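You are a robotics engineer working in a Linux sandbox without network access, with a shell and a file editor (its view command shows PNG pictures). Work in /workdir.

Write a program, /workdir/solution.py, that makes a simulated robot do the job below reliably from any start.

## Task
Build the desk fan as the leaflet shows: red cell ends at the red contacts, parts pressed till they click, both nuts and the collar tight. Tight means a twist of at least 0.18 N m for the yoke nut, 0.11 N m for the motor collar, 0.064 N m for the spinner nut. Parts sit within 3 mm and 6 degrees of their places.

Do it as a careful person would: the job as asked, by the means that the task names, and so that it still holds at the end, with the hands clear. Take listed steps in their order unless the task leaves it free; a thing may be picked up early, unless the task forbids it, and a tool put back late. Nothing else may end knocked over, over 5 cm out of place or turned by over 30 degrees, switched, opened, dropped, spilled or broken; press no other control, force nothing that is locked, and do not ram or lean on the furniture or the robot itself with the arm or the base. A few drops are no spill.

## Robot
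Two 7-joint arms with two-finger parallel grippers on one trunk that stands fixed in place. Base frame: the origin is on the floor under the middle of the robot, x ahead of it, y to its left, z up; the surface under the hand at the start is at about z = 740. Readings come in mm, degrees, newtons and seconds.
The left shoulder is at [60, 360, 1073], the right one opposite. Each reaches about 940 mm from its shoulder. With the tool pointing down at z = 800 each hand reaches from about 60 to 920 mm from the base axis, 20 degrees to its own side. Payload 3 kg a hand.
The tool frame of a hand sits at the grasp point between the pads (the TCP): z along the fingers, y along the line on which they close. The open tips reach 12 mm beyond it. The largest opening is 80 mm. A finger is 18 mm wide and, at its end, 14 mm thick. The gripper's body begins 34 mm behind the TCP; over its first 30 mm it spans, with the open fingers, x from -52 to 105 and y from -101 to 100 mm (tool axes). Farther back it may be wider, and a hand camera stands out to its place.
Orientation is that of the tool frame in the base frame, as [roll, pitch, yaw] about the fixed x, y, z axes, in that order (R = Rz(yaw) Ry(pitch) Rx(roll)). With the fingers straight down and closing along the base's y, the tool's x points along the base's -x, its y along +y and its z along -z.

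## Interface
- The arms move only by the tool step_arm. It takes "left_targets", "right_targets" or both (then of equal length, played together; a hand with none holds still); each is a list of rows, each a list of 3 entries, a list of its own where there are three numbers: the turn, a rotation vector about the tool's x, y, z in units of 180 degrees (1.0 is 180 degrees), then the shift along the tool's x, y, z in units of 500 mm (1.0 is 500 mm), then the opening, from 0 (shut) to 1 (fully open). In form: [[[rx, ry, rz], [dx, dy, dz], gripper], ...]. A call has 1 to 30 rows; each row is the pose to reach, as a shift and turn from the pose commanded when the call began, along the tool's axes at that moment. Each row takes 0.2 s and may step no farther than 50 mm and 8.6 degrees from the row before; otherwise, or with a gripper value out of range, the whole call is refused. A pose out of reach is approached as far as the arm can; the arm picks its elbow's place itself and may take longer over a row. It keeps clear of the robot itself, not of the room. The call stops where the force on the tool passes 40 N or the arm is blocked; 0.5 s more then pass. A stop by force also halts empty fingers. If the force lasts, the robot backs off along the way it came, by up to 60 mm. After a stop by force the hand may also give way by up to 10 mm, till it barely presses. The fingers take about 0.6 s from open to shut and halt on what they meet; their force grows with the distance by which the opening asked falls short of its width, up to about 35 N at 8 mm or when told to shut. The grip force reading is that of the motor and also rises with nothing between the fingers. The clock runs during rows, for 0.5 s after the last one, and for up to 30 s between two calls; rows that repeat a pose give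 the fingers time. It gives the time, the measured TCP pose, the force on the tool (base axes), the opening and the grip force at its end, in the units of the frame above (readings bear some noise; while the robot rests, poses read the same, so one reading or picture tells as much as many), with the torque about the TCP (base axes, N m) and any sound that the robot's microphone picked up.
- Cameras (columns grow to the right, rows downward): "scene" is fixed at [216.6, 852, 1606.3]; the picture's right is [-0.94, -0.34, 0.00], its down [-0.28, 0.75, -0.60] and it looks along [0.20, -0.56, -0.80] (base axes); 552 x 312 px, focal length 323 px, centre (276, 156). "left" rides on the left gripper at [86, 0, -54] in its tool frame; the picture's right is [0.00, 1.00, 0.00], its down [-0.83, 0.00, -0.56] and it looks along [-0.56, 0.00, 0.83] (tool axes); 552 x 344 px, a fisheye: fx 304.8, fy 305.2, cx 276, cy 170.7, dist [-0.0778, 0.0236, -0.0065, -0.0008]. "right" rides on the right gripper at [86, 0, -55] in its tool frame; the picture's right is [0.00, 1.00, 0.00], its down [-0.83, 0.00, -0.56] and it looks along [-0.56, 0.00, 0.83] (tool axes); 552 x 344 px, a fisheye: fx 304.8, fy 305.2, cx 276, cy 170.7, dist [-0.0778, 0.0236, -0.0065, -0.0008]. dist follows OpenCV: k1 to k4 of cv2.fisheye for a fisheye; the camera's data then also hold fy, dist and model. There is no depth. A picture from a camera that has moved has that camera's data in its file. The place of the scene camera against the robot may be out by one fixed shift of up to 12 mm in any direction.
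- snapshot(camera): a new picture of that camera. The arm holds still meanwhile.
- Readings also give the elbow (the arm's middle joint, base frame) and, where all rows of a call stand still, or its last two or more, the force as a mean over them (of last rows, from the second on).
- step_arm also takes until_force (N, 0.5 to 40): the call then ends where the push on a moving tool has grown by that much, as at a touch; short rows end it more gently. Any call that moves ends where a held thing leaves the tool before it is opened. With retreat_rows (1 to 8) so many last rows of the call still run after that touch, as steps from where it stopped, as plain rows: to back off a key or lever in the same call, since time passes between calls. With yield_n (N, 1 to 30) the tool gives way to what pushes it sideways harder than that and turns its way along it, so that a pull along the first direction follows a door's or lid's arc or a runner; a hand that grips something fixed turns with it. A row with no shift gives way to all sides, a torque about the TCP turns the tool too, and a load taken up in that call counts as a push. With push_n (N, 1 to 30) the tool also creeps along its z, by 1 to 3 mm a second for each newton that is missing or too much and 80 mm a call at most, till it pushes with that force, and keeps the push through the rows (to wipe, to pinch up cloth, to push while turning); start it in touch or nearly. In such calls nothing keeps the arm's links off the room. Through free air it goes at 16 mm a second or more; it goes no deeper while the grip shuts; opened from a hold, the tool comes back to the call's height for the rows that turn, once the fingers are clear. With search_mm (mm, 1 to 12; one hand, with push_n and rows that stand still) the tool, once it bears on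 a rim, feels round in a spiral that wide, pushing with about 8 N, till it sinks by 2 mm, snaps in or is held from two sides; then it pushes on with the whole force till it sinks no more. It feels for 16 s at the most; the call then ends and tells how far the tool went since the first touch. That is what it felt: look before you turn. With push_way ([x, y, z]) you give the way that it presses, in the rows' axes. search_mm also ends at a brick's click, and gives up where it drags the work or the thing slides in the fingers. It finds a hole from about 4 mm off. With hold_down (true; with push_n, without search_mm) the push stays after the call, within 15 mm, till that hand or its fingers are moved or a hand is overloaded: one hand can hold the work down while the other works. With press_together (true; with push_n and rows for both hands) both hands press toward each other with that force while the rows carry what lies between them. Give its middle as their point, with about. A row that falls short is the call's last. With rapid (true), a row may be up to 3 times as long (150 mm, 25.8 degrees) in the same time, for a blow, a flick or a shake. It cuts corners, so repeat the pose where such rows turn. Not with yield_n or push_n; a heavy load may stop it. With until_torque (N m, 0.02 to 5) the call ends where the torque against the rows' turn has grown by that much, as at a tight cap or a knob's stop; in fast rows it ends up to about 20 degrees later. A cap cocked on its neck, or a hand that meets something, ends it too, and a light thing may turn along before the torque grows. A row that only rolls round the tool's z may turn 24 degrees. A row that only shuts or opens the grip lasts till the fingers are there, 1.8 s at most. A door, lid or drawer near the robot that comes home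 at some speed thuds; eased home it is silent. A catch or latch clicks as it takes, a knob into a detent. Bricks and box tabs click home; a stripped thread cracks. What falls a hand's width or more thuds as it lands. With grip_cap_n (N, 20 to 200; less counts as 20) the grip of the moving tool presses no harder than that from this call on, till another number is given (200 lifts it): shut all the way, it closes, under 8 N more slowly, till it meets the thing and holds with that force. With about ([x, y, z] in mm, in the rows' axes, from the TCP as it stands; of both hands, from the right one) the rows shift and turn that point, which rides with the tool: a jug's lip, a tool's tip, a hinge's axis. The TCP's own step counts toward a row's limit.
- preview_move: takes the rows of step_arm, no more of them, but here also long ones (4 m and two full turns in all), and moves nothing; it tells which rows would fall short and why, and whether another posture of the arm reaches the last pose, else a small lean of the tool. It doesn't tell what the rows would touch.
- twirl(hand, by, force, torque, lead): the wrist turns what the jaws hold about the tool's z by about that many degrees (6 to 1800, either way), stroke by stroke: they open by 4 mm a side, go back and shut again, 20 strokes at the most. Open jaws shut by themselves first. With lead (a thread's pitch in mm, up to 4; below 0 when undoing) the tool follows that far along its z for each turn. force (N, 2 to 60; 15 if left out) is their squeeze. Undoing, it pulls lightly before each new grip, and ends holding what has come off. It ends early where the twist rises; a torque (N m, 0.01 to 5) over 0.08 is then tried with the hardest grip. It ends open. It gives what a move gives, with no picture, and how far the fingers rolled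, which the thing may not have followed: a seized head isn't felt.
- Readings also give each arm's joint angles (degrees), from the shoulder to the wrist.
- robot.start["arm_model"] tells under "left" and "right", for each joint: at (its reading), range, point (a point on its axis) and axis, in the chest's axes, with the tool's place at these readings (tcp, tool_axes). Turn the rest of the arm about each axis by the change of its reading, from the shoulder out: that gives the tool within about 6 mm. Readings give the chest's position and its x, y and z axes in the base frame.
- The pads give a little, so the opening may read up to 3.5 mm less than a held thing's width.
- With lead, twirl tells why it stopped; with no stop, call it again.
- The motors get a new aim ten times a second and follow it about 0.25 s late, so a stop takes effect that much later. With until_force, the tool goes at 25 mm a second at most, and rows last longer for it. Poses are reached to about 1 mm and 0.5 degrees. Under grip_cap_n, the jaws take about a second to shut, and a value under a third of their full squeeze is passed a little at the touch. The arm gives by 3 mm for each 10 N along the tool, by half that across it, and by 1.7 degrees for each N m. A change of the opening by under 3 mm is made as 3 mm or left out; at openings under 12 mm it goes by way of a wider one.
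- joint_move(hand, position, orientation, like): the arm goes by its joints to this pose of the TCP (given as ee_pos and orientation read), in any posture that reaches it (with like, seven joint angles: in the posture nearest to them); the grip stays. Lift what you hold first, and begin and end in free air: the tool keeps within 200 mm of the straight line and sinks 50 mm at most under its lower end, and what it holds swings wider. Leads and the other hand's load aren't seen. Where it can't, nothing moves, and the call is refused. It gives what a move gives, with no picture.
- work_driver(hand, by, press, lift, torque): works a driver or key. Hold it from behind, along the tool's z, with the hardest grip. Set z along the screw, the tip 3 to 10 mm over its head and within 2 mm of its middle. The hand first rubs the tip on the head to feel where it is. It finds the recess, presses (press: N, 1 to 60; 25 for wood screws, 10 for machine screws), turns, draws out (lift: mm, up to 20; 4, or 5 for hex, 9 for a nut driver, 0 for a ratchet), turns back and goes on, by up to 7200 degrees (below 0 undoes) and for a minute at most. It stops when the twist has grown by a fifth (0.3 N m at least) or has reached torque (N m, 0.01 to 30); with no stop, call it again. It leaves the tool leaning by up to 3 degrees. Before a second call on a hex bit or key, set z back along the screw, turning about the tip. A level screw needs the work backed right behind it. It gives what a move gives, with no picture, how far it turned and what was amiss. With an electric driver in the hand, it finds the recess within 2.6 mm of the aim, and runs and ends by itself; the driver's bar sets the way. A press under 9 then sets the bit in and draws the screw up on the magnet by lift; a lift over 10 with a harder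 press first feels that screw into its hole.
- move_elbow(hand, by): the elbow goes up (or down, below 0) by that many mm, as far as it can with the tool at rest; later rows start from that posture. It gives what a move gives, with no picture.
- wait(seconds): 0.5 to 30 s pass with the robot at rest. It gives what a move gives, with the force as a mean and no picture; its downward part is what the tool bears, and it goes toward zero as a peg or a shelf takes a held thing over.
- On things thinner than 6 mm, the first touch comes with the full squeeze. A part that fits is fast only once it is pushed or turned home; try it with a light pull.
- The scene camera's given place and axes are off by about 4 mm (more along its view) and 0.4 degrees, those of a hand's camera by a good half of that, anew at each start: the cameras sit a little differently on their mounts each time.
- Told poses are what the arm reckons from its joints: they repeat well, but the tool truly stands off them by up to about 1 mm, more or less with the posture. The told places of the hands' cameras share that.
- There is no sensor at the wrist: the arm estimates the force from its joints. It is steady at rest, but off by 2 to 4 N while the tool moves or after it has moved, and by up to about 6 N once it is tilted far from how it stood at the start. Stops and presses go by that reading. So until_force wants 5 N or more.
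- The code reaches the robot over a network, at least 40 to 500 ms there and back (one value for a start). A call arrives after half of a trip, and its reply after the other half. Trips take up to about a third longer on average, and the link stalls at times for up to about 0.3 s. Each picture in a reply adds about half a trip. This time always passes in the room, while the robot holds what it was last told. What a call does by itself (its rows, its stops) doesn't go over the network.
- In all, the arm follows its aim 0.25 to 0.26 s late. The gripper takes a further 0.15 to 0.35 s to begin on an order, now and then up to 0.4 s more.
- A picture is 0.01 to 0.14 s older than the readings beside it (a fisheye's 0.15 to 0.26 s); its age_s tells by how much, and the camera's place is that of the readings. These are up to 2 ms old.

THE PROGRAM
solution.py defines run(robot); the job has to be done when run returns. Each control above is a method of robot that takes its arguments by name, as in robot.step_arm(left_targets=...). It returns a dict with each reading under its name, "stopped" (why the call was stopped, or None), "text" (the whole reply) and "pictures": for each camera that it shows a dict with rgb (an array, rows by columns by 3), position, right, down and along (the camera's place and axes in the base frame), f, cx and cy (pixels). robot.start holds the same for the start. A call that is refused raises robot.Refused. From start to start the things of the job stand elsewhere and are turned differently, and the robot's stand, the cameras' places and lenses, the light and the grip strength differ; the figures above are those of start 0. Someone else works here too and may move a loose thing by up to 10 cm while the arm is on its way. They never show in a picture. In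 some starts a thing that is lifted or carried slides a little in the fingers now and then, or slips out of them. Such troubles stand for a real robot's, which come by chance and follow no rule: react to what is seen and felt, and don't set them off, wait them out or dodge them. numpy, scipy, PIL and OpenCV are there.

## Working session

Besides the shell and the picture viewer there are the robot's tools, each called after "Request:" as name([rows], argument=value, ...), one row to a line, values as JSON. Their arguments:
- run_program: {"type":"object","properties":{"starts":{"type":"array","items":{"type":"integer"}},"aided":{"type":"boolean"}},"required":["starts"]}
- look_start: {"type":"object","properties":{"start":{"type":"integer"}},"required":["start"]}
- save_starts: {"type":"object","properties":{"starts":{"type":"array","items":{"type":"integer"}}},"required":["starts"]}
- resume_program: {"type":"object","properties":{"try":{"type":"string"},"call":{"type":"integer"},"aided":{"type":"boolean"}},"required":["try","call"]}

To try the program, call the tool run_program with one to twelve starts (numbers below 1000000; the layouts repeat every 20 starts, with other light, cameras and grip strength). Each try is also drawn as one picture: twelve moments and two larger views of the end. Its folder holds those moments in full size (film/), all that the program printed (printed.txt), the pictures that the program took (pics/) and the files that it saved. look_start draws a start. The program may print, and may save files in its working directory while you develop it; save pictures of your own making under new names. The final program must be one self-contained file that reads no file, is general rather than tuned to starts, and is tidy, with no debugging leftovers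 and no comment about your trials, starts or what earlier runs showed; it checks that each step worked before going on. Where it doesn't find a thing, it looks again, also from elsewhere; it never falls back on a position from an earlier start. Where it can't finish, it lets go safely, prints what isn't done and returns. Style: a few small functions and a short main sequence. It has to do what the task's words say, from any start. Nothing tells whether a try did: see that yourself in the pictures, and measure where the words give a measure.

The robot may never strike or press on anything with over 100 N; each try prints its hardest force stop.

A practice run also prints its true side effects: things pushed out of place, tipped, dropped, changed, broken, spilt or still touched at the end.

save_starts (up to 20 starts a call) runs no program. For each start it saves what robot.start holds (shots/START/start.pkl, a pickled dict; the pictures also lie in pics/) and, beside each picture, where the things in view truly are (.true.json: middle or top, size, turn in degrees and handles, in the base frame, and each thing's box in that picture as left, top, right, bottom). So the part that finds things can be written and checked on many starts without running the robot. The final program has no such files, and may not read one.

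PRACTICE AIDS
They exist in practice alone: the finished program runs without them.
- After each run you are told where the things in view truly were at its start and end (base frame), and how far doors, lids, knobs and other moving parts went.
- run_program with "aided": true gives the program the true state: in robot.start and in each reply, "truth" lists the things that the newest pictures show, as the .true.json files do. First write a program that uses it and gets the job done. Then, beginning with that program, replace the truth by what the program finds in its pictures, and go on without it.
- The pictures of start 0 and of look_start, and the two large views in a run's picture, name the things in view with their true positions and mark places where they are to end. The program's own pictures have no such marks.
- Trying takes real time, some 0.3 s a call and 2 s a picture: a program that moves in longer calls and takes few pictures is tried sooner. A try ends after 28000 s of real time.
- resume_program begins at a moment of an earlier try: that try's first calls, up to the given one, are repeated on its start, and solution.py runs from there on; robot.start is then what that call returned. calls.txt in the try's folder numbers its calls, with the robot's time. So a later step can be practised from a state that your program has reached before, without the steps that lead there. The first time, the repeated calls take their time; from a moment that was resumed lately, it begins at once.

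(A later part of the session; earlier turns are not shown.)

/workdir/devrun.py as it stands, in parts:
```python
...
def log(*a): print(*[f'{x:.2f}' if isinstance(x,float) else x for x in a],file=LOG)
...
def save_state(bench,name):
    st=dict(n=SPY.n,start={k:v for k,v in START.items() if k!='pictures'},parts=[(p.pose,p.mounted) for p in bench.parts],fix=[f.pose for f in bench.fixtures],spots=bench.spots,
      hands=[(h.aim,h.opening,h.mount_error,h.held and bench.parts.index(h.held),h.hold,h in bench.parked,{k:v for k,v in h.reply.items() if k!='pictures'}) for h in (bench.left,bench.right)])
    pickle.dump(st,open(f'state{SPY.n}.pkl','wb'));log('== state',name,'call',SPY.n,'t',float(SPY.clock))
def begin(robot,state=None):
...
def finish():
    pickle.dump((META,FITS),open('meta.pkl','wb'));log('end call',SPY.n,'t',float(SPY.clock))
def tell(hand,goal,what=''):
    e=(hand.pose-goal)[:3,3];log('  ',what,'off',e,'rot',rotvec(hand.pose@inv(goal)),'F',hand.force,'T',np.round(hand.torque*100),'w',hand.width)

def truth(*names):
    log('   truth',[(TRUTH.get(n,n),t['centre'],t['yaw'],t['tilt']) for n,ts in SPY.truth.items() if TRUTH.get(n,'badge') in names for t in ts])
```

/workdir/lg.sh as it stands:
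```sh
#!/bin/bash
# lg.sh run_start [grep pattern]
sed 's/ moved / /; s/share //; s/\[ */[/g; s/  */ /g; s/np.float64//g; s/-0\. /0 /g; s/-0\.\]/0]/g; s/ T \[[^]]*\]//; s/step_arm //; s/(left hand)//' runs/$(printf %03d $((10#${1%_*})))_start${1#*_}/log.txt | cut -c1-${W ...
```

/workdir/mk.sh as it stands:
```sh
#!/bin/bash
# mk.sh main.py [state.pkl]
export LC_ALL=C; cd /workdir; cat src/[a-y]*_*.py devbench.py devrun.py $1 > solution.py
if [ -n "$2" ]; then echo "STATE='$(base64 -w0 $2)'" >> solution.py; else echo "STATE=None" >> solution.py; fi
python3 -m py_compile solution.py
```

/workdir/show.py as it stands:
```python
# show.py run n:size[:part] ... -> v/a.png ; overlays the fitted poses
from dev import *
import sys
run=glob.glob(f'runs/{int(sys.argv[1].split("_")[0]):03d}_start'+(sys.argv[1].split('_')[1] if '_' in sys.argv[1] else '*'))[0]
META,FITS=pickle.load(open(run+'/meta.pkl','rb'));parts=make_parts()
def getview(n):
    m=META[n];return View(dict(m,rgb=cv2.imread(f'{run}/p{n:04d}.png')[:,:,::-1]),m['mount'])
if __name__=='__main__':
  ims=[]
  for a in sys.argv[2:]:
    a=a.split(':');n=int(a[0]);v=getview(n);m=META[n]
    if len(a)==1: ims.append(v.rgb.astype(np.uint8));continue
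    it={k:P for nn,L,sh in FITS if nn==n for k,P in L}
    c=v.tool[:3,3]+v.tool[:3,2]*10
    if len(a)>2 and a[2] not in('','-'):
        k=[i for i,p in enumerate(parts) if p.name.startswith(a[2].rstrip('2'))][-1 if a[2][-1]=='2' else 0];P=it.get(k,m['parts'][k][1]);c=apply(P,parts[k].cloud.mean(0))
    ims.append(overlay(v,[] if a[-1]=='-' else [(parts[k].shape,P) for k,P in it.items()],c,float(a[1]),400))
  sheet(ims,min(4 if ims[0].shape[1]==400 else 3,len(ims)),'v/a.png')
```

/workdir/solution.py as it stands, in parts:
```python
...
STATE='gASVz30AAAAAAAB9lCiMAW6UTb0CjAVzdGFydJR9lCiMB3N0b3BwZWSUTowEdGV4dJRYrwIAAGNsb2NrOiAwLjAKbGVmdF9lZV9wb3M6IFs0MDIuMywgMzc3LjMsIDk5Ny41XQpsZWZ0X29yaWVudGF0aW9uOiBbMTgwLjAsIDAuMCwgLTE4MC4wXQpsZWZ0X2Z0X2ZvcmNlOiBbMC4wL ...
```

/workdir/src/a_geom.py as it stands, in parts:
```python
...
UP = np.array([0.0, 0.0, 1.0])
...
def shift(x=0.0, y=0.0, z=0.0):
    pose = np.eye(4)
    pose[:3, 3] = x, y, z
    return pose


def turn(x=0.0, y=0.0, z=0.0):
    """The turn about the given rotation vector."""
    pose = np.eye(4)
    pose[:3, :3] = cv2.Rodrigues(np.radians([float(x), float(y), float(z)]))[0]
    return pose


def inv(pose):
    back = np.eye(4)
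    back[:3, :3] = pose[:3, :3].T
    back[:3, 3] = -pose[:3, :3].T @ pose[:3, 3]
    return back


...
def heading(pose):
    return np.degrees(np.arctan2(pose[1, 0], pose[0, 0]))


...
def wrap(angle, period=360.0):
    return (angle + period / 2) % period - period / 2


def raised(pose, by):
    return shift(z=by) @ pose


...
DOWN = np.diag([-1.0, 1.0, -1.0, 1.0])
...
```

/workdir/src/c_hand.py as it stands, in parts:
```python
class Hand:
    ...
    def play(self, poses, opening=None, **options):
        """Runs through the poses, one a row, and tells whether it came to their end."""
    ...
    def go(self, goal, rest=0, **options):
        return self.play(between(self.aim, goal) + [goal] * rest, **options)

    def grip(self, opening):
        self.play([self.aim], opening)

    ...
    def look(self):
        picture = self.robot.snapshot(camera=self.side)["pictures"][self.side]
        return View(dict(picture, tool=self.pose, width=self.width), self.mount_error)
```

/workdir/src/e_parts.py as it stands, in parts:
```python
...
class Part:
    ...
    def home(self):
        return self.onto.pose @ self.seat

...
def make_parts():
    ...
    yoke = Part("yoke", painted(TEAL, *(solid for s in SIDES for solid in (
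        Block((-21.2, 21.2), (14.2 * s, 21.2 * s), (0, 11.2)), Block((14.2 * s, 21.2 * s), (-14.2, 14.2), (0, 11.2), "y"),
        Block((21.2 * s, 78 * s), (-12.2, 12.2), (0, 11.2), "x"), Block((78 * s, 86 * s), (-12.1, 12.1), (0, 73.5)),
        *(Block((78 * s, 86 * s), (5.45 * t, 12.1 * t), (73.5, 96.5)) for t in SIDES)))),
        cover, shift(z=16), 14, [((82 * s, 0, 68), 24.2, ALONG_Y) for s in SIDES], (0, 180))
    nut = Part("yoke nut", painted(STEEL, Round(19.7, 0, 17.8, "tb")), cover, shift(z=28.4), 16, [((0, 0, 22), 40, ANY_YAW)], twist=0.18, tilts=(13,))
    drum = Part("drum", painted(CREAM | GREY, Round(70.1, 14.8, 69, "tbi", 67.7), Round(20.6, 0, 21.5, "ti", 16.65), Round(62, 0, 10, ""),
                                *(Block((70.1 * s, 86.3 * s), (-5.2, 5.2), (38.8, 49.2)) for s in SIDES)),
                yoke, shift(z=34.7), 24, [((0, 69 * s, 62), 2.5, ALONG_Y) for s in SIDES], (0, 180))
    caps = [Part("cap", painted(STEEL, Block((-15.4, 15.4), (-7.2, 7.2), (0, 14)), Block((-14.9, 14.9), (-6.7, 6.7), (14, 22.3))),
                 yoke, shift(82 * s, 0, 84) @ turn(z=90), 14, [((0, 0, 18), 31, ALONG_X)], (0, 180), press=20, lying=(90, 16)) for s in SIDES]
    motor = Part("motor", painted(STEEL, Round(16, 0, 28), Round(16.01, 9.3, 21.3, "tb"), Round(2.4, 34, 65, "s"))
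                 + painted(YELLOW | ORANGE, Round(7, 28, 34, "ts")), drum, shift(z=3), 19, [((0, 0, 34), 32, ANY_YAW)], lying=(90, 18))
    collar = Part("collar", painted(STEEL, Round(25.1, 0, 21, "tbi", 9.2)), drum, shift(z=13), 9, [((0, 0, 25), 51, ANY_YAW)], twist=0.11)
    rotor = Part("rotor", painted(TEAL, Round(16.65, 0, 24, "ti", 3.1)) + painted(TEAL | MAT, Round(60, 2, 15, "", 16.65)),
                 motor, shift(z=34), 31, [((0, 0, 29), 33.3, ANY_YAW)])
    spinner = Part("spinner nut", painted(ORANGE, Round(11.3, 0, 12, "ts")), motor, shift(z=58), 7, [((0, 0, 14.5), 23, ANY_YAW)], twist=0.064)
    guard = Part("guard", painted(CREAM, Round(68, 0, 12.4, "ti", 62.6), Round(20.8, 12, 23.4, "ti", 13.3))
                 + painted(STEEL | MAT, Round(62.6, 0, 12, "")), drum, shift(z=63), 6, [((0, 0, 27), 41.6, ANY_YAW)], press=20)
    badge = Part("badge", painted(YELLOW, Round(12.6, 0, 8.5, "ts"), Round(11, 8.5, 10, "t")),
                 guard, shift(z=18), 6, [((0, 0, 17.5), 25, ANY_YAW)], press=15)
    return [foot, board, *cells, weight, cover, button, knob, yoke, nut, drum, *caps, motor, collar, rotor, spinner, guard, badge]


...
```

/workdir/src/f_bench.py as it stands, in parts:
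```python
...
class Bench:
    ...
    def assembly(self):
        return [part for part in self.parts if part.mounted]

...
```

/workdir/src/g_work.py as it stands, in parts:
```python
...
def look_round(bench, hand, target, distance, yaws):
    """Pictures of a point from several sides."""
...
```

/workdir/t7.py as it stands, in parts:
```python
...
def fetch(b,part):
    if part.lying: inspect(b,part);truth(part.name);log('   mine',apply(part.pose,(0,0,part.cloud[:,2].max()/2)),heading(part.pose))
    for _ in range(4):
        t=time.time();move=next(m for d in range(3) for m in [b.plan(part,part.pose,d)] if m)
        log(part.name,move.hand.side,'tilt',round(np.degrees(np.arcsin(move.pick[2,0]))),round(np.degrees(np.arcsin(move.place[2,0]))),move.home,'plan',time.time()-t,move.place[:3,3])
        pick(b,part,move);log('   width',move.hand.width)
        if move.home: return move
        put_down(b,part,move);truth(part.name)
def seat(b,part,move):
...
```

Request:
resume_program(try="024_start29", call=701, aided=true)

```text
start 29: the program ran to its end; ended at 1457 s after 151 calls; force stops 0; side effects: desk rotor is still touched; picture: runs/025_start29/film.png
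truly, at the start (base frame, mm): desk fan foot middle [517.0, 248.0, 769.0], turned 174.0 degrees; steel weight middle [355.0, 576.0, 750.0], turned -66.0 degrees; teal yoke middle [419.0, 659.0, 789.0], turned 177.0 degrees; teal rotor middle [386.0, 34.0, 752.0], turned -90.0 degrees; green cell middle [344.0, 326.0, 754.0], turned -91.0 degrees; green cell middle [343.0, 282.0, 754.0], turned -91.0 degrees; control board middle [310.0, 194.0, 746.0], turned 32.0 degrees; foot cover middle [377.0, 448.0, 755.0], turned -101.0 degrees; teal button middle [431.0, 138.0, 745.0], turned 74.0 degrees; speed knob middle [364.0, -174.0, 746.0], turned -61.0 degrees; yoke nut middle [398.0, -109.0, 749.0], turned -88.0 degrees; fan drum middle [569.0, 441.0, 774.0], turned -89.0 degrees; pivot cap middle [663.0, -26.0, 747.0], turned 158.0 degrees; pivot cap middle [380.0, 200.0, 747.0], turned 7.0 degrees; fan motor middle [549.0, -206.0, 756.0], turned 62.0 degrees; motor collar middle [597.0, -100.0, 750.0], turned -124.0 degrees
truly, at the end (base frame, mm): desk fan foot middle [488.0, 225.0, 769.0], turned -67.0 degrees; teal yoke middle [488.0, 225.0, 819.0], turned -65.0 degrees; teal rotor middle [491.0, 227.0, 855.0], turned -55.0 degrees; foot cover middle [488.0, 225.0, 767.0], turned -67.0 degrees; teal button middle [431.0, 157.0, 745.0], turned 176.0 degrees; speed knob middle [455.0, 191.0, 777.0], turned -129.0 degrees; yoke nut middle [488.0, 225.0, 791.0], turned -85.0 degrees; fan drum middle [488.0, 225.0, 840.0], turned 115.0 degrees; pivot cap middle [522.0, 151.0, 867.0], turned 115.0 degrees; pivot cap middle [454.0, 300.0, 866.0], turned 114.0 degrees; motor collar middle [488.0, 225.0, 830.0], turned -160.0 degrees; spinner nut middle [488.0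, 225.0, 875.0], turned 153.0 degrees; fan guard middle [556.0, 37.0, 752.0], turned -2.0 degrees; hub cap middle [287.0, 50.0, 746.0], turned 67.0 degrees; cell cradle middle [344.0, 305.0, 744.0], turned -92.0 degrees; leaflet middle [814.0, 197.0, 873.0], turned -87.0 degrees
```

```bash
cd /workdir && W=260 ./lg.sh 25_29 | sed 's/\.0\([],]\)/\1/g'
```

```text
[-14.3 2.1 31.6 147.4 -2.6 30.6 102.9] [487.7 225.1 892.1] [-0.8 -1. -0.7]
 # 703 {'stopped': 'row 1 : touch'}
touch [487.1 224.9 887. ] [-0.6 0.3 -5.1] [-0.1 -0.1 0.2] [([487, 226, 881], 97, 0), ([487, 226, 769], -56, 0), ([487, 226, 842], -70, 0), ([489, 223, 855], -144, 0)]
0 -69 [486.9 225.3 887.2] [-3.4 3.2 3.2] [-11. -4. 9.] 22.50 [([488, 226, 879], 28, 1), ([487, 226, 769], -57, 0), ([487, 226, 842], -70, 0), ([490, 223, 855], -144, 0)]
1 -69 [488.1 226.2 887.2] [-1.8 5. 4.9] [-17. -5. 23.] 22.50 [([489, 225, 879], -41, 1), ([489, 227, 770], -58, 1), ([487, 226, 842], -70, 0), ([491, 223, 855], -146, 1)]
2 -69 [489.2 226.1 886.9] [2.4 4.4 3.5] [-24. 2. 22.] 22.50 [([488, 225, 879], -110, 1), ([489, 226, 770], -59, 1), ([487, 226, 842], -70, 0), ([491, 223, 855], -147, 1)]
3 -69 [489.7 224.8 886.5] [3.3 0.7 2.6] [-22. -11. 15.] 22.50 [([488, 225, 878], -179, 1), ([489, 225, 769], -60, 0), ([487, 226, 842], -70, 0), ([490, 222, 855], -148, 0)]
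open [490.5 224.6 886.1] [-1. 0.8 -1.3] [-0.1 -0.2 0.1] [([489, 225, 878], -179, 0), ([489, 225, 769], -60, 0), ([487, 226, 842], -70, 0), ([491, 222, 855], -148, 0)]
== state open call 714 t 1278.70
4 -69 [489. 224.6 884.7] [1.2 -0.3 3.1] [-28. -31. 14.] 22.80 [([489, 225, 878], 112, 0), ([489, 225, 769], -60, 0), ([487, 226, 842], -70, 0), ([490, 222, 855], -148, 0)]
5 -69 [489. 224.8 884.5] [2.2 2.8 2.7] [-40. -12. 20.] 22.80 [([489, 225, 878], 43, 0), ([489, 225, 769], -60, 0), ([487, 226, 842], -70, 0), ([490, 222, 855], -148, 0)]
6 -69 [489.2 224.9 884.4] [3.1 0.1 2.2] [-15. 0. 22.] 22.80 [([489, 225, 878], -26, 0), ([489, 225, 769], -60, 0), ([487, 226, 842], -70, 0), ([490, 222, 855], -148, 0)]
7 -69 [489. 224.7 883.9] [2.9 1.3 3.2] [-35. -10. 13.] 22.80 [([489, 225, 877], -95, 0), ([489, 225, 769], -60, 0), ([487, 226, 842], -70, 0), ([490, 222, 855], -148, 0)]
open [489. 224.7 883.9] [0.5 0.6 -1.3] [-0.2 0 0.2] [([489, 225, 877], -95, 0), ([489, 225, 769], -60, 0), ([487, 226, 842], -70, 0), ([490, 222, 855], -148, 0)]
== state open call 726 t 1294.30
8 -69 [489.1 224.6 882.3] [1.5 -0.2 3.3] [1. -10. 6.] 23.00 [([489, 225, 877], -164, 0), ([489, 225, 769], -61, 0), ([487, 226, 842], -70, 0), ([490, 222, 855], -149, 0)]
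9 -69 [488.8 224.3 882.1] [2.1 -0.4 3.6] [-39. -17. 6.] 23.00 [([488, 225, 877], 127, 0), ([489, 225, 769], -61, 0), ([487, 226, 842], -70, 0), ([490, 222, 855], -148, 0)]
10 -69 [488.6 224.4 881.9] [-1.1 -0.7 4.6] [-12. -29. 17.] 23.00 [([489, 225, 877], 58, 0), ([489, 225, 769], -61, 0), ([487, 226, 842], -70, 0), ([490, 222, 855], -148, 0)]
11 -69 [488.4 224.7 881.4] [-1.1 -1.1 4.1] [-37. -19. 10.] 23.00 [([489, 225, 877], -11, 0), ([489, 225, 769], -61, 0), ([487, 226, 842], -70, 0), ([490, 222, 855], -148, 0)]
open [488.4 224.8 881.5] [-0.9 0.9 -1.1] [-0.1 -0.2 0.1] [([489, 225, 877], -11, 0), ([489, 225, 769], -61, 0), ([487, 226, 842], -70, 0), ([490, 222, 855], -148, 0)]
== state open call 738 t 1310.20
12 -69 [488.9 224.5 879.8] [2.3 1.6 2.8] [-33. -7. 11.] 23.00 [([488, 224, 876], -81, 0), ([488, 225, 769], -61, 0), ([487, 226, 842], -70, 0), ([489, 221, 855], -149, 0)]
13 -69 [488.6 224. 879.6] [1.1 -2.5 2.4] [-33. -6. 27.] 23.00 [([488, 225, 876], -150, 0), ([488, 225, 769], -61, 0), ([487, 226, 842], -70, 0), ([489, 222, 855], -149, 0)]
14 -69 [488.1 223.8 879.4] [0. -0.8 3.8] [-10. -21. 16.] 23.00 [([488, 225, 876], 141, 0), ([488, 225, 769], -61, 0), ([487, 226, 842], -70, 0), ([489, 222, 855], -149, 0)]
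15 -69 [488.2 224.8 879.2] [0.7 -1.9 3.8] [-17. -11. 14.] 23.00 [([488, 225, 876], 72, 0), ([488, 225, 769], -61, 0), ([487, 226, 842], -70, 0), ([490, 222, 855], -149, 0)]
open [488.1 224.8 879.2] [0.6 -0.3 -1.7] [0. -0.1 0.1] [([488, 225, 876], 72, 0), ([488, 225, 769], -61, 0), ([487, 226, 842], -70, 0), ([490, 222, 855], -149, 0)]
== state open call 750 t 1325.40
16 -69 [489. 224.1 878.8] [3.2 -2.9 2. ] [-18. -23. 5.] 22.80 [([489, 224, 876], 0, 0), ([489, 224, 769], -63, 0), ([487, 226, 842], -70, 0), ([487, 227, 855], 32, 0)]
17 -69 [488.1 223.8 878.6] [1.6 -2. 3.1] [-42. 4. 27.] 22.80 [([488, 224, 876], -69, 0), ([488, 224, 769], -64, 0), ([487, 226, 842], -70, 0), ([490, 227, 855], -37, 0)]
18 -69 [487.6 224.4 878.9] [1.1 -2.3 2.3] [-3. -7. 27.] 22.80 [([488, 225, 875], -138, 0), ([488, 225, 769], -65, 0), ([487, 226, 842], -70, 0), ([491, 224, 855], -106, 0)]
19 -69 [487.9 225.1 878.8] [-1.3 1.7 4.7] [-33. -5. 34.] 22.80 [([488, 225, 875], 153, 0), ([488, 225, 769], -67, 0), ([487, 226, 842], -70, 0), ([489, 222, 855], -175, 0)]
open [487.8 225.1 878.9] [-0.6 -0.2 -0.8] [0 -0.1 0.2] [([488, 225, 875], 153, 0), ([488, 225, 769], -67, 0), ([487, 226, 842], -70, 0), ([489, 222, 855], -175, 0)]
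== state open call 762 t 1341.20
20 -69 [487.8 225.1 876.7] [-2.6 0.9 4.6] [-5. -27. 18.] 31.50 [([488, 225, 875], 153, 0), ([488, 225, 769], -67, 0), ([487, 226, 842], -70, 0), ([488, 229, 855], 15, 0)]
21 -69 [488. 225.2 876.8] [0.1 1.3 3.4] [-17. -3. 7.] 31.50 [([488, 225, 875], 153, 0), ([488, 225, 769], -67, 0), ([487, 226, 842], -70, 0), ([491, 227, 855], -55, 1)]
22 -69 [488.3 225.4 876.6] [-0.1 0.2 2.6] [13. -11. 26.] 31.50 [([488, 225, 875], 153, 0), ([488, 225, 769], -67, 0), ([487, 226, 842], -70, 0), ([491, 223, 855], -123, 1)]
23 -69 [488.2 225.2 876.6] [3.2 0.6 4.2] [-16. -10. 22.] 31.50 [([488, 225, 875], 153, 0), ([488, 225, 769], -67, 0), ([487, 226, 842], -70, 0), ([487, 222, 855], 168, 1)]
open [488.1 225.3 876.4] [0.2 0.7 -0.9] [-0.1 -0.1 0.2] [([488, 225, 875], 153, 0), ([488, 225, 769], -67, 0), ([487, 226, 842], -70, 0), ([487, 222, 855], 168, 0)]
== state open call 774 t 1356.90
24 -69 [488.3 225.1 875.7] [-1.5 2.5 5.5] [-20. -13. 13.] 31.50 [([488, 225, 875], 153, 0), ([488, 225, 769], -67, 0), ([487, 226, 842], -70, 0), ([487, 229, 855], 13, 1)]
25 -69 [488.2 225. 875.7] [-0.6 0.3 2. ] [-12. -25. 6.] 31.50 [([488, 225, 875], 153, 0), ([488, 225, 769], -67, 0), ([487, 226, 842], -70, 0), ([491, 227, 855], -56, 1)]
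26 -69 [488. 225.1 875.7] [-0.2 1. 3.6] [-12. -2. 1.] 31.50 [([488, 225, 875], 153, 0), ([488, 225, 769], -67, 0), ([487, 226, 842], -70, 0), ([491, 223, 855], -125, 0)]
27 -69 [487.8 225. 875.7] [-1.1 0.9 3.5] [3. -24. 15.] 31.50 [([488, 225, 875], 153, 0), ([488, 225, 769], -67, 0), ([487, 226, 842], -70, 0), ([487, 222, 855], 166, 0)]
open [487.8 225.5 875. ] [-0.1 0.6 -0.5] [-0.3 -0.1 0.2] [([488, 225, 875], 153, 0), ([488, 225, 769], -67, 0), ([487, 226, 842], -70, 0), ([487, 222, 855], 167, 0)]
== state open call 786 t 1371.70
28 -69 [487.9 225.3 875.1] [-1. 0. 3.4] [-32. -19. 17.] 31.50 [([488, 225, 875], 153, 0), ([488, 225, 769], -67, 0), ([487, 226, 842], -70, 0), ([487, 229, 855], 13, 0)]
29 -69 [488. 225.1 875.1] [0.7 -0.4 1.2] [-23. -21. 9.] 31.50 [([488, 225, 875], 153, 0), ([488, 225, 769], -67, 0), ([487, 226, 842], -70, 0), ([491, 227, 855], -56, 1)]
30 -69 [488.1 225.2 875.1] [0. 0.9 3.2] [-24. -15. 15.] 31.50 [([488, 225, 875], 153, 0), ([488, 225, 769], -67, 0), ([487, 226, 842], -70, 0), ([491, 223, 855], -125, 1)]
31 -69 [487.7 225.1 875.1] [0.2 -0.1 3.8] [-8. -10. 21.] 31.50 [([488, 225, 875], 153, 0), ([488, 225, 769], -67, 0), ([487, 226, 842], -70, 0), ([487, 222, 855], 166, 1)]
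open [487.2 225.2 873.5] [0. -0.7 -1.4] [0.1 0 0.2] [([488, 225, 875], 153, 0), ([488, 225, 769], -67, 0), ([487, 226, 842], -70, 0), ([487, 222, 855], 167, 0)]
== state open call 798 t 1386.80
32 -69 [488. 225.5 873.6] [-2. 0.1 2.9] [-6. -10. 3.] 31.50 [([488, 225, 875], 153, 0), ([488, 225, 769], -67, 0), ([487, 226, 842], -70, 0), ([488, 229, 855], 14, 0)]
33 -69 [487.7 225.2 873.6] [0. 1.2 2.5] [-12. -8. 10.] 31.50 [([488, 225, 875], 153, 0), ([488, 225, 769], -67, 0), ([487, 226, 842], -70, 0), ([491, 227, 855], -55, 0)]
34 -69 [487.8 225.8 873.6] [-0.9 0.2 2.8] [-22. -27. 20.] 31.50 [([488, 225, 875], 153, 0), ([488, 225, 769], -67, 0), ([487, 226, 842], -70, 0), ([490, 223, 855], -124, 0)]
35 -69 [488.2 224.8 873.6] [0. 1.1 3.6] [-19. -12. 21.] 31.50 [([488, 225, 875], 153, 0), ([488, 225, 769], -67, 0), ([487, 226, 842], -70, 0), ([487, 222, 855], 167, 0)]
open [487.6 225. 872.1] [-1. 1.2 -0.6] [-0.2 -0.3 0.2] [([488, 225, 875], 153, 0), ([488, 225, 769], -67, 0), ([487, 226, 842], -70, 0), ([487, 222, 855], 167, 0)]
== state open call 810 t 1402.10
36 -69 [487.9 225.4 872.7] [-1.3 -1. 1. ] [-5. -33. 17.] 31.50 [([488, 225, 875], 153, 0), ([488, 225, 769], -67, 0), ([487, 226, 842], -70, 0), ([487, 229, 855], 13, 0)]
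37 -69 [487.9 225.4 872.7] [0.4 0.7 2.6] [2. -10. 23.] 31.50 [([488, 225, 875], 153, 0), ([488, 225, 769], -67, 0), ([487, 226, 842], -70, 0), ([491, 227, 855], -56, 0)]
38 -69 [488. 225.4 872.7] [-1.3 0. 3.4] [-18. -18. 8.] 31.50 [([488, 225, 875], 153, 0), ([488, 225, 769], -67, 0), ([487, 226, 842], -70, 0), ([490, 223, 855], -125, 1)]
39 -69 [487.9 225.2 872.7] [-0.6 0.6 3.6] [-17. -29. 22.] 31.50 [([488, 225, 875], 153, 0), ([488, 225, 769], -67, 0), ([487, 226, 842], -70, 0), ([487, 222, 855], 166, 1)]
open [487.9 225.3 871.9] [-0.9 0.8 0.3] [0 -0.1 0.1] [([488, 225, 875], 153, 0), ([488, 225, 769], -67, 0), ([487, 226, 842], -70, 0), ([487, 222, 855], 166, 0)]
== state open call 822 t 1418.00
40 -69 [488.3 225.2 872.1] [2.3 3.1 2.2] [-21. -14. 19.] 31.50 [([488, 225, 875], 153, 0), ([488, 225, 769], -67, 0), ([487, 226, 842], -70, 0), ([487, 229, 855], 13, 1)]
41 -69 [488. 224.9 872.1] [1.2 -0.6 3.2] [-20. -9. 31.] 31.50 [([488, 225, 875], 153, 0), ([488, 225, 769], -67, 0), ([487, 226, 842], -70, 0), ([491, 227, 855], -56, 1)]
42 -69 [487.5 225.1 872.1] [0.2 -0.4 5.7] [-6. 3. 23.] 31.50 [([488, 225, 875], 153, 0), ([488, 225, 769], -67, 0), ([487, 226, 842], -70, 0), ([491, 224, 855], -125, 0)]
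43 -69 [487.2 225.1 872. ] [-0.2 1. 2.7] [-10. -12. 27.] 31.50 [([488, 225, 875], 153, 0), ([488, 225, 769], -67, 0), ([487, 226, 842], -70, 0), ([487, 222, 855], 166, 0)]
open [487.4 225.6 870.7] [0. -0.8 -1.1] [0 -0.1 0.1] [([488, 225, 875], 153, 0), ([488, 225, 769], -67, 0), ([487, 226, 842], -70, 0), ([487, 222, 855], 166, 0)]
== state open call 834 t 1432.80
44 -69 [488.1 225.4 870.5] [-1.3 -0.3 3.1] [-18. -39. 14.] 31.80 [([488, 225, 875], 153, 0), ([488, 225, 769], -67, 0), ([487, 226, 842], -70, 0), ([487, 229, 855], 14, 0)]
45 -69 [488.1 225.3 870.5] [0. -0.6 2.7] [-6. -10. 22.] 31.80 [([488, 225, 875], 153, 0), ([488, 225, 769], -67, 0), ([487, 226, 842], -70, 0), ([491, 227, 855], -55, 0)]
46 -69 [487.9 225.3 870.5] [-0.5 -0.5 2. ] [-34. -13. 11.] 31.80 [([488, 225, 875], 153, 0), ([488, 225, 769], -67, 0), ([487, 226, 842], -70, 0), ([491, 223, 855], -124, 0)]
47 -69 [487.9 225. 870.5] [-0.2 0.6 2.9] [-25. -16. 11.] 31.80 [([488, 225, 875], 153, 0), ([488, 225, 769], -67, 0), ([487, 226, 842], -70, 0), ([487, 222, 855], 166, 0)]
open [487.4 225.2 870.5] [-0.6 1.4 -1. ] [-0.2 -0.1 0.2] [([488, 225, 875], 153, 0), ([488, 225, 769], -67, 0), ([487, 226, 842], -70, 0), ([487, 222, 855], 166, 0)]
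== state open call 846 t 1448.10
48 -69 [488.3 225. 869.7] [-0.5 1.5 4.8] [-19. 8. 0.] 31.80 [([488, 225, 875], 153, 0), ([488, 225, 769], -67, 0), ([487, 226, 842], -70, 0), ([487, 229, 855], 14, 0)]
49 -69 [488.1 225. 869.8] [1.4 -1. 5.1] [2. -5. 12.] 31.80 [([488, 225, 875], 153, 0), ([488, 225, 769], -67, 0), ([487, 226, 842], -70, 0), ([491, 227, 855], -55, 0)]
== state end call 852 t 1456.70
end call 852 t 1456.70
```

```bash
cd /workdir
cat t6lib.py - > t7.py <<'EOF'
def tr(): return [(t['centre'][2],t['yaw']) for n in ('spinner nut','desk fan foot','teal rotor') for t in SPY.truth[n]]
def sync(b):
    b.left.look();t=SPY.truth['desk fan foot'][0];c=b.foot.pose[:3,3];m=shift(*t['centre'][:2],740.4)@turn(z=t['yaw']-heading(b.foot.pose))@shift(*-c)
    for p in b.assembly(): p.pose=m@p.pose
def run(robot):
    b=begin(robot,STATE);hand=b.left;part=hand.held
    try:
        def roll(by): n=int(np.ceil(abs(by)/23));return [hand.aim@turn(z=by*(k+1)/n) for k in range(n)]
        hand.go(shift(488,225,884.5)@turn(z=heading(hand.pose@DOWN))@DOWN);hand.play(roll(-280));start=hand.aim
        y0=SPY.truth['desk fan foot'][0]['yaw']
        for k in range(14):
            hand.grip(0)
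            for n in range(3):
                A=roll(92);hand.play(A+A[-1:]);hand.look();y=SPY.truth['desk fan foot'][0]['yaw'];log(k,hand.pose[2,3],hand.force,hand.torque[2],hand.width,tr())
                if abs(wrap(y-y0))>6: break
                y0=y
            hand.grip(32);hand.play(roll(-92*(n+1)));hand.go(start)
            if abs(wrap(y-y0))>6 or k==5: break
        save_state(b,'end')
        def stroke(by,push):
            hand.grip(0);A=roll(by);t0=hand.torque[2];p0=hand.pose;back=hand.aim
            hand.play([hand.aim]*3+A+[A[-1]]*3,**({'push_n':push} if push else {}));t1=hand.torque[2];F=hand.force;a=heading(hand.pose@inv(p0));z=hand.pose[2,3]
            hand.aim=hand.pose;hand.play([raised(hand.aim,push*.3)])
            hand.grip(32);t3=hand.torque[2];hand.go(back);hand.look();log('stroke',by,push,'turned',a,'F',F,'Tz',t0,t1,t3,'z',z,hand.pose[2,3],tr())
        for push in (0,0,4,8,12): stroke(22,push)
        log(SPY.truth['spinner nut'],SPY.truth['fan drum'],SPY.truth['teal rotor'],SPY.truth['pivot cap'])
        hand.held=None;hand.go(raised(hand.aim,70),2,opening=80);sync(b)
        part.pose=part.home;part.mounted=True
        for part in b.parts[1:]:
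            if part.mounted: continue
            save_state(b,'before '+part.name)
            seat(b,part,fetch(b,part));log(SPY.truth['fan guard'],SPY.truth['hub cap'])
    except Exception: log(traceback.format_exc())
    finish()
EOF
sed -i 's/yoke, shift(z=34.7), 24/yoke, shift(z=37), 24/; s/drum, shift(z=3), 19, \(.*\), lying=(90, 18))/drum, shift(z=3.5), 19, \1, press=12, lying=(90, 18))/; s/drum, shift(z=13), 9/drum, shift(z=13.5), 9/' src/e_parts.py
./mk.sh t7.py runs/025_start29/state750.pkl
```

```text
(no output)
```

Request:
resume_program(try="025_start29", call=750, aided=true)

```text
start 29: the program ran to its end; ended at 1460 s after 97 calls; force stops 0; side effects: none; picture: runs/026_start29/film.png
truly, at the start (base frame, mm): desk fan foot middle [517.0, 248.0, 769.0], turned 174.0 degrees; steel weight middle [355.0, 576.0, 750.0], turned -66.0 degrees; teal yoke middle [419.0, 659.0, 789.0], turned 177.0 degrees; teal rotor middle [386.0, 34.0, 752.0], turned -90.0 degrees; green cell middle [344.0, 326.0, 754.0], turned -91.0 degrees; green cell middle [343.0, 282.0, 754.0], turned -91.0 degrees; control board middle [310.0, 194.0, 746.0], turned 32.0 degrees; foot cover middle [377.0, 448.0, 755.0], turned -101.0 degrees; teal button middle [431.0, 138.0, 745.0], turned 74.0 degrees; speed knob middle [364.0, -174.0, 746.0], turned -61.0 degrees; yoke nut middle [398.0, -109.0, 749.0], turned -88.0 degrees; fan drum middle [569.0, 441.0, 774.0], turned -89.0 degrees; pivot cap middle [663.0, -26.0, 747.0], turned 158.0 degrees; pivot cap middle [380.0, 200.0, 747.0], turned 7.0 degrees; fan motor middle [549.0, -206.0, 756.0], turned 62.0 degrees; motor collar middle [597.0, -100.0, 750.0], turned -124.0 degrees
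truly, at the end (base frame, mm): desk fan foot middle [488.0, 225.0, 769.0], turned -145.0 degrees; teal yoke middle [488.0, 225.0, 819.0], turned -143.0 degrees; teal rotor middle [485.0, 222.0, 855.0], turned 142.0 degrees; foot cover middle [488.0, 225.0, 767.0], turned -145.0 degrees; teal button middle [431.0, 157.0, 745.0], turned 176.0 degrees; speed knob middle [447.0, 250.0, 777.0], turned 154.0 degrees; yoke nut middle [488.0, 225.0, 791.0], turned -162.0 degrees; fan drum middle [488.0, 225.0, 840.0], turned 37.0 degrees; pivot cap middle [422.0, 175.0, 866.0], turned 37.0 degrees; pivot cap middle [553.0, 274.0, 866.0], turned 36.0 degrees; motor collar middle [488.0, 225.0, 830.0], turned 122.0 degrees; fan guard middle [488.0, 225.0, 882.0], turned -145.0 degrees; hub cap middle [287.0, 50.0, 746.0], turned 67.0 degrees; cell cradle middle [344.0, 305.0, 744.0], turned -92.0 degrees; leaflet middle [814.0, 197.0, 873.0], turned -87.0 degrees
```

```bash
cd /workdir && W=700 ./lg.sh 26_29 | sed 's/\.0\([],]\)/\1/g'
```

```text
0 883.50 [0.5 -1.7 -1.7] 0.16 22.50 [(876, -21.0), (769, -61.0), (855, -149.0)]
0 883.50 [-1.2 -2.4 -0.8] 0.19 22.50 [(876, -113.0), (769, -62.0), (855, -149.0)]
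0 883.00 [-3.4 0.3 1.6] 0.08 22.50 [(875, 155.0), (769, -62.0), (855, -150.0)]
1 883.20 [-2.8 0.3 -0.4] 0.06 22.80 [(875, 64.0), (769, -62.0), (855, -150.0)]
1 883.10 [-1.1 -0.5 -2.1] 0.12 22.80 [(875, -28.0), (769, -62.0), (855, -150.0)]
1 882.70 [-0.7 0.9 -4.1] 0.15 22.80 [(874, -120.0), (769, -65.0), (855, -153.0)]
2 883.30 [-0.7 1.4 -0.5] 0.07 23.00 [(874, 148.0), (769, -65.0), (855, -153.0)]
2 883.20 [2. 2.6 -1.3] 0.16 23.00 [(874, 56.0), (769, -65.0), (855, -153.0)]
2 883.00 [-0.5 2.3 -1.4] 0.21 23.00 [(874, -36.0), (769, -65.0), (855, -153.0)]
3 882.90 [-0.3 0.8 -0.9] 0.14 23.00 [(873, -128.0), (769, -65.0), (855, -153.0)]
3 882.90 [-1.4 0.9 -0.5] 0.22 23.00 [(873, 140.0), (769, -67.0), (855, -155.0)]
3 883.10 [-1.1 -0.7 -2.3] 0.20 23.00 [(873, 48.0), (769, -135.0), (855, 137.0)]
== state end call 792 t 1386.50
stroke 22 0 turned -22.00 F [-1. 1.1 -1.3] Tz 0.15 0.27 0.30 z 883.90 883.80 [(873, 26.0), (769, -135.0), (855, 137.0)]
stroke 22 0 turned -21.60 F [1.2 0.4 -1.3] Tz 0.05 0.12 0.12 z 883.60 884.70 [(873, 4.0), (769, -137.0), (855, 135.0)]
stroke 22 4 turned -21.60 F [-2.1 1.5 3.5] Tz 0.23 0.35 0.08 z 884.80 882.50 [(873, -7.0), (769, -144.0), (855, 128.0)]
stroke 22 8 turned -21.40 F [0.8 0.6 9.4] Tz 0.17 0.56 0.15 z 881.10 881.10 [(873, -8.0), (769, -145.0), (855, 128.0)]
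stroke 22 12 turned -21.70 F [-1.9 1.6 13.4] Tz 0.23 0.44 0.21 z 879.20 879.00 [(873, -8.0), (769, -145.0), (855, 142.0)]
[{'name': 'spinner nut', 'centre': [488, 225, 873], 'size': [24, 24, 12], 'yaw': -8, 'tilt': 0, 'foot_top_z': [867, 879]}] [{'name': 'fan drum', 'centre': [488, 225, 840], 'size': [173, 140, 69], 'yaw': 37, 'tilt': 0, 'foot_top_z': [806, 875]}] [{'name': 'teal rotor', 'centre': [485, 222, 855], 'size': [119, 118, 24], 'yaw': 142, 'tilt': 0, 'foot_top_z': [843, 867]}] [{'name': 'pivot cap', 'centre': [422, 175, 866], 'size': [14, 31, 22], 'yaw': 37, 'tilt': 0, 'foot_top_z': [855, 878]}, {'name': 'pivot cap', 'centre': [553, 274, 866], 'size': [14, 31, 22], 'yaw': 36, 'tilt': 0, 'foot_top_z': [855, 878]}]
== state before guard call 824 t 1424.60
guard left tilt 0 0 True plan 0.02 [488. 225. 895.6]
 fit 826 guard 1 0.54 [-2.3 1.3 -0.6] [0. 0. 0]
 width 40.20
 fit 833 guard 1 0.63 [2.1 0.2 -1.5] [0 0.7 0. ]
 fit 833 foot 17 0.58 [0.2 -0.2 0.5] [0 0. 1.1]
 lined off [-0.5 -0.5 0.6] rot [0 0. 0.] F [-0.2 1.1 -1.4] w 40.20
 truth [('guard', [487, 225, 891], -145, 1), ('foot', [488, 225, 769], -145, 0)]
== state lined guard call 836 t 1446.30
 # 837 {'stopped': 'row 1 : touch'}
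 lowered off [0.2 -0.3 1.5] rot [-0.1 -0.1 -0.1] F [-0.6 -1.2 0.3] w 40.50
 truth [('guard', [488, 225, 883], -145, 0)]
 push 8 off [0.4 -0.4 1.3] rot [-0.2 -0.1 0. ] F [-1.3 -0.5 6.6] w 40.50
 push 15 off [0.7 -0.5 1.2] rot [-0.2 -0.2 -0.1] F [-3.8 0.2 14. ] w 40.50
 # 841 {'heard': 'snap'}
 push 22 off [0.4 -0.8 0.1] rot [-0.2 -0.2 -0.1] F [-7.1 1.8 21.8] w 40.50
 truth [('guard', [488, 225, 882], -145, 0)]
 seat [0.1 1.1 63.1]
 fit 847 foot 17 0.72 [0 -0.3 1.2] [0 0 1.]
 fit 847 guard 1 0.77 [1.4 -1. -0.1] [0 0 0.]
 truth [('guard', [488, 225, 882], -145, 0), ('foot', [488, 225, 769], -145, 0)]
 mine [488.2 224.4 742.2] -142.96
[{'name': 'fan guard', 'centre': [488, 225, 882], 'size': [140, 140, 23], 'yaw': -145, 'tilt': 0, 'foot_top_z': [871, 894]}] [{'name': 'hub cap', 'centre': [287, 50, 746], 'size': [26, 26, 12], 'yaw': 67, 'tilt': 0, 'foot_top_z': [740, 752]}]
== state before badge call 847 t 1459.10
Traceback (most recent call last):
 File "solution.py", line 1171, in run
 seat(b,part,fetch(b,part));log(SPY.truth['fan guard'],SPY.truth['hub cap'])
 ~~~~~^^^^^^^^
 File "solution.py", line 1118, in fetch
 t=time.time();move=next(m for d in range(3) for m in [b.plan(part,part.pose,d)] if m)
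 ~~~~^^^^^^^^^^^^^^^^^^^^^^^^^^^^^^^^^^^^^^^^^^^^^^^^^^^^^^^^^^^^^^
StopIteration
end call 847 t 1459.10
```

```bash
cd /workdir
sed -i 's/drum, shift(z=63), 6/drum, shift(z=65), 6/; s/Round(12.6, 0, 8.5, "ts"), Round(11, 8.5, 10, "t")/Round(12.7, 0, 9.5, "ts"), Round(11, 9.5, 12, "t")/; s/\[((0, 0, 17.5), 25, ANY_YAW)\]/[((0, 0, 18.5), 25, ANY_YAW)]/' src/e_parts.py
cat t6lib.py - > t7.py <<'EOF'
def sync(b):
    b.left.look();t=SPY.truth['desk fan foot'][0];c=b.foot.pose[:3,3];m=shift(*t['centre'][:2],740.4)@turn(z=t['yaw']-heading(b.foot.pose))@shift(*-c)
    for p in b.assembly(): p.pose=m@p.pose
def run(robot):
    b=begin(robot,STATE);hand=b.left
    try:
        sync(b);b.parts[-2].pose=b.parts[-2].home
        look_round(b,hand,b.parts[-2].pose[:3,3]+15*UP,170,(0,90,-90))
        part=b.parts[-1];look_round(b,hand,part.pose[:3,3]+6*UP,130,(0,90,-90))
        seat(b,part,fetch(b,part));log(SPY.truth['hub cap'])
        g=shift(*part.home[:3,3])@shift(z=24)@shift(*-hand.aim[:3,3])@hand.aim
        hand.go(raised(g,20),opening=0);hand.go(raised(g,-3),until_force=6);tell(hand,g,'tip')
        for f in (12,20,28): push(hand,f);tell(hand,g,f'push {f}')
        hand.go(raised(hand.aim,60),2,opening=80);hand.look();log(SPY.truth['hub cap'])
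        look_round(b,hand,b.parts[-2].pose[:3,3]+15*UP,200,(0,90,-90))
    except Exception: log(traceback.format_exc())
    finish()
EOF
./mk.sh t7.py runs/026_start29/state847.pkl
```

```text
(no output)
```

Request:
resume_program(try="026_start29", call=847, aided=true)

```text
start 29: the program ran to its end; ended at 1550 s after 50 calls; force stops 0; side effects: none; picture: runs/027_start29/film.png
truly, at the start (base frame, mm): desk fan foot middle [517.0, 248.0, 769.0], turned 174.0 degrees; steel weight middle [355.0, 576.0, 750.0], turned -66.0 degrees; teal yoke middle [419.0, 659.0, 789.0], turned 177.0 degrees; teal rotor middle [386.0, 34.0, 752.0], turned -90.0 degrees; green cell middle [344.0, 326.0, 754.0], turned -91.0 degrees; green cell middle [343.0, 282.0, 754.0], turned -91.0 degrees; control board middle [310.0, 194.0, 746.0], turned 32.0 degrees; foot cover middle [377.0, 448.0, 755.0], turned -101.0 degrees; teal button middle [431.0, 138.0, 745.0], turned 74.0 degrees; speed knob middle [364.0, -174.0, 746.0], turned -61.0 degrees; yoke nut middle [398.0, -109.0, 749.0], turned -88.0 degrees; fan drum middle [569.0, 441.0, 774.0], turned -89.0 degrees; pivot cap middle [663.0, -26.0, 747.0], turned 158.0 degrees; pivot cap middle [380.0, 200.0, 747.0], turned 7.0 degrees; fan motor middle [549.0, -206.0, 756.0], turned 62.0 degrees; motor collar middle [597.0, -100.0, 750.0], turned -124.0 degrees
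truly, at the end (base frame, mm): desk fan foot middle [488.0, 225.0, 769.0], turned -145.0 degrees; teal yoke middle [488.0, 225.0, 819.0], turned -143.0 degrees; teal rotor middle [485.0, 222.0, 855.0], turned 142.0 degrees; foot cover middle [488.0, 225.0, 767.0], turned -145.0 degrees; teal button middle [431.0, 157.0, 745.0], turned 176.0 degrees; speed knob middle [447.0, 250.0, 777.0], turned 154.0 degrees; yoke nut middle [488.0, 225.0, 791.0], turned -162.0 degrees; fan drum middle [488.0, 225.0, 840.0], turned 37.0 degrees; pivot cap middle [423.0, 175.0, 866.0], turned 37.0 degrees; pivot cap middle [554.0, 274.0, 866.0], turned 36.0 degrees; motor collar middle [488.0, 225.0, 830.0], turned 122.0 degrees; fan guard middle [488.0, 225.0, 882.0], turned -145.0 degrees; hub cap middle [489.0, 225.0, 894.0], turned -46.0 degrees; cell cradle middle [344.0, 305.0, 744.0], turned -92.0 degrees; leaflet middle [814.0, 197.0, 873.0], turned -87.0 degrees
```

```bash
cd /workdir && W=300 ./lg.sh 27_29 | sed 's/\.0\([],]\)/\1/g'; ls runs/027_start29 | grep ^p0 | tr '\n' ' '
```

```text
badge left tilt 0 0 True plan 0.03 [488. 225. 907.1]
 fit 862 badge 1 0.87 [-0.6 0.7 0. ] [0. 0 0]
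 width 24.20
 fit 869 badge 1 0.86 [0.6 -0.3 0.3] [0. -0.1 0. ]
 fit 869 foot 18 0.52 [0.7 -0.6 -1. ] [0. 0. 2.5]
 lined off [0.4 0.9 0 ] rot [-0.2 -0.1 0.4] F [-1.1 0.7 0.3] w 24.20
 truth [('foot', [488, 225, 769], -145, 0), ('cell cradle', [344, 305, 744], -92, 0), ('hub cap', [488, 226, 901], -46, 0), ('leaflet', [814, 197, 873], -87, 0)]
== state lined badge call 872 t 1508.50
 # 873 {'stopped': 'row 1 : touch'}
 lowered off [0.2 0. 0.4] rot [-0.2 -0.1 0.4] F [-0.3 0.3 1.4] w 24.20
 truth [('cell cradle', [344, 305, 744], -92, 0), ('hub cap', [488, 225, 894], -46, 0), ('leaflet', [814, 197, 873], -87, 0)]
 push 8 off [0.4 -0.1 0.2] rot [-0.1 -0.2 0.4] F [-2.3 0.9 8.1] w 24.20
 push 15 off [0.5 -0.1 0.2] rot [-0.2 -0.3 0.4] F [-3.4 -0.3 14.9] w 24.20
 push 22 off [0.6 -0.1 0.2] rot [-0.1 -0.2 0.4] F [-5.1 0.2 19.8] w 24.20
 push 30 off [0.7 -0.2 0.2] rot [-0.1 -0.2 0.4] F [-8.1 1.3 29.6] w 24.20
 truth [('cell cradle', [344, 305, 744], -92, 0), ('hub cap', [489, 224, 894], -46, 0), ('leaflet', [814, 197, 873], -87, 0)]
 seat [-0.5 0.8 18.3]
 # 881 {'heard': 'snap'}
 fit 884 foot 18 0.56 [0.5 -0.2 0.3] [0. 0 0.8]
 fit 884 badge 1 0.83 [0.4 0. 1. ] [0 0. 0.]
 truth [('foot', [488, 225, 769], -145, 0), ('cell cradle', [344, 305, 744], -92, 0), ('hub cap', [488, 225, 894], -46, 0), ('leaflet', [814, 197, 873], -87, 0)]
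 mine [489.2 224.2 739.7] -141.65
[{'name': 'hub cap', 'centre': [488, 225, 894], 'size': [26, 26, 12], 'yaw': -46, 'tilt': 0, 'foot_top_z': [888, 900]}]
 # 886 {'stopped': 'row 1 : touch'}
 tip off [-0.1 -0.2 0.4] rot [0. 0.2 0 ] F [-1.1 1.1 1.2] w 0.00
 push 12 off [-0.1 -0.1 0.4] rot [0.1 0.1 0. ] F [-2.4 -0.2 10.3] w 0.00
 push 20 off [0. -0.2 0.3] rot [0.1 0.1 0. ] F [-5.4 0.7 19.9] w 0.00
 push 28 off [0.2 -0.3 0.2] rot [0.1 0. 0. ] F [-8.3 1.9 27.3] w 0.00
[{'name': 'hub cap', 'centre': [489, 225, 894], 'size': [26, 26, 12], 'yaw': -46, 'tilt': 0, 'foot_top_z': [888, 900]}]
end call 897 t 1550.00
p0848.png p0850.png p0852.png p0854.png p0856.png p0858.png p0860.png p0862.png p0869.png p0872.png p0874.png p0879.png p0884.png p0891.png p0893.png p0895.png p0897.png 
```

```bash
cd /workdir && grep -E '^(87[3-9]|88[0-9]) ' runs/027_start29/detail.txt | cut -c1-200; python3 show.py 27_29 850:160:guard:- 852:160:guard:- 856:40:badge:- 858:40:badge:- 874:50::- 879:50::- 893:70:badge:- 897:220:guard:-
```

```text
873 1510.2 step_arm l 1 {'until_force': 6} [489.0, 224.1, 906.1] [179.9, -0.3, -37.1] F [-0.3, 0.3, 1.4] T [-0.02, -0.06, 0.07] w 24.2 36.8 {'stopped': 'row 1 (left hand): touch'}
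875 1512.1 step_arm l 5 {'push_n': 8} [489.2, 224.0, 905.9] [180.0, -0.3, -37.1] F [-2.3, 0.9, 8.1] T [-0.01, 0.01, 0.08] w 24.2 37.0 
876 1513.8 step_arm l 5 {'push_n': 15} [489.3, 224.0, 905.9] [180.0, -0.4, -37.1] F [-3.4, -0.3, 14.9] T [-0.02, 0.07, 0.09] w 24.2 37.0 
877 1515.5 step_arm l 5 {'push_n': 22} [489.4, 224.0, 905.9] [-180.0, -0.3, -37.1] F [-5.1, 0.2, 19.8] T [0.0, 0.13, 0.08] w 24.2 37.1 
878 1517.2 step_arm l 5 {'push_n': 30} [489.5, 223.9, 905.9] [-180.0, -0.3, -37.1] F [-8.1, 1.3, 29.6] T [0.05, 0.24, 0.08] w 24.2 36.7 
880 1518.3 step_arm l 1  [489.6, 223.8, 906.0] [-180.0, -0.3, -37.1] F [-7.9, 1.4, 29.5] T [0.03, 0.23, 0.08] w 24.2 37.1 
881 1520.6 step_arm l 1  [489.4, 224.2, 906.1] [179.9, -0.3, -37.1] F [-0.1, 1.8, -0.8] T [-0.22, -0.06, 0.18] w 30.2 0.0 {'heard': 'snap'}
882 1521.5 step_arm l 1  [488.8, 224.0, 934.0] [179.9, -0.3, -37.1] F [-0.8, 1.3, -1.8] T [-0.24, -0.12, 0.05] w 30.2 0.0 
883 1522.8 step_arm l 3  [488.6, 224.0, 949.8] [179.9, -0.3, -37.1] F [-0.2, 1.0, -1.6] T [-0.16, -0.21, 0.17] w 79.5 0.0 
885 1524.6 step_arm l 1  [489.1, 224.2, 919.5] [179.9, -0.1, -37.1] F [-0.1, -0.3, -0.2] T [0.03, -0.05, 0.18] w 0.0 25.5 
886 1526.0 step_arm l 1 {'until_force': 6} [489.1, 224.0, 912.3] [179.9, -0.1, -37.1] F [-1.1, 1.1, 1.2] T [-0.05, -0.09, 0.3] w 0.0 25.5 {'stopped': 'row 1 (left hand): touch'}
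887 1527.7 step_arm l 5 {'push_n': 12} [489.1, 224.1, 912.3] [180.0, -0.2, -37.1] F [-2.4, -0.2, 10.3] T [-0.06, -0.05, 0.34] w 0.0 25.4 
888 1529.4 step_arm l 5 {'push_n': 20} [489.2, 224.0, 912.2] [180.0, -0.2, -37.1] F [-5.4, 0.7, 19.9] T [-0.04, 0.02, 0.33] w 0.0 25.0 
889 1531.0 step_arm l 5 {'push_n': 28} [489.4, 223.9, 912.1] [-179.9, -0.2, -37.1] F [-8.3, 1.9, 27.3] T [-0.02, 0.1, 0.34] w 0.0 25.3 
```

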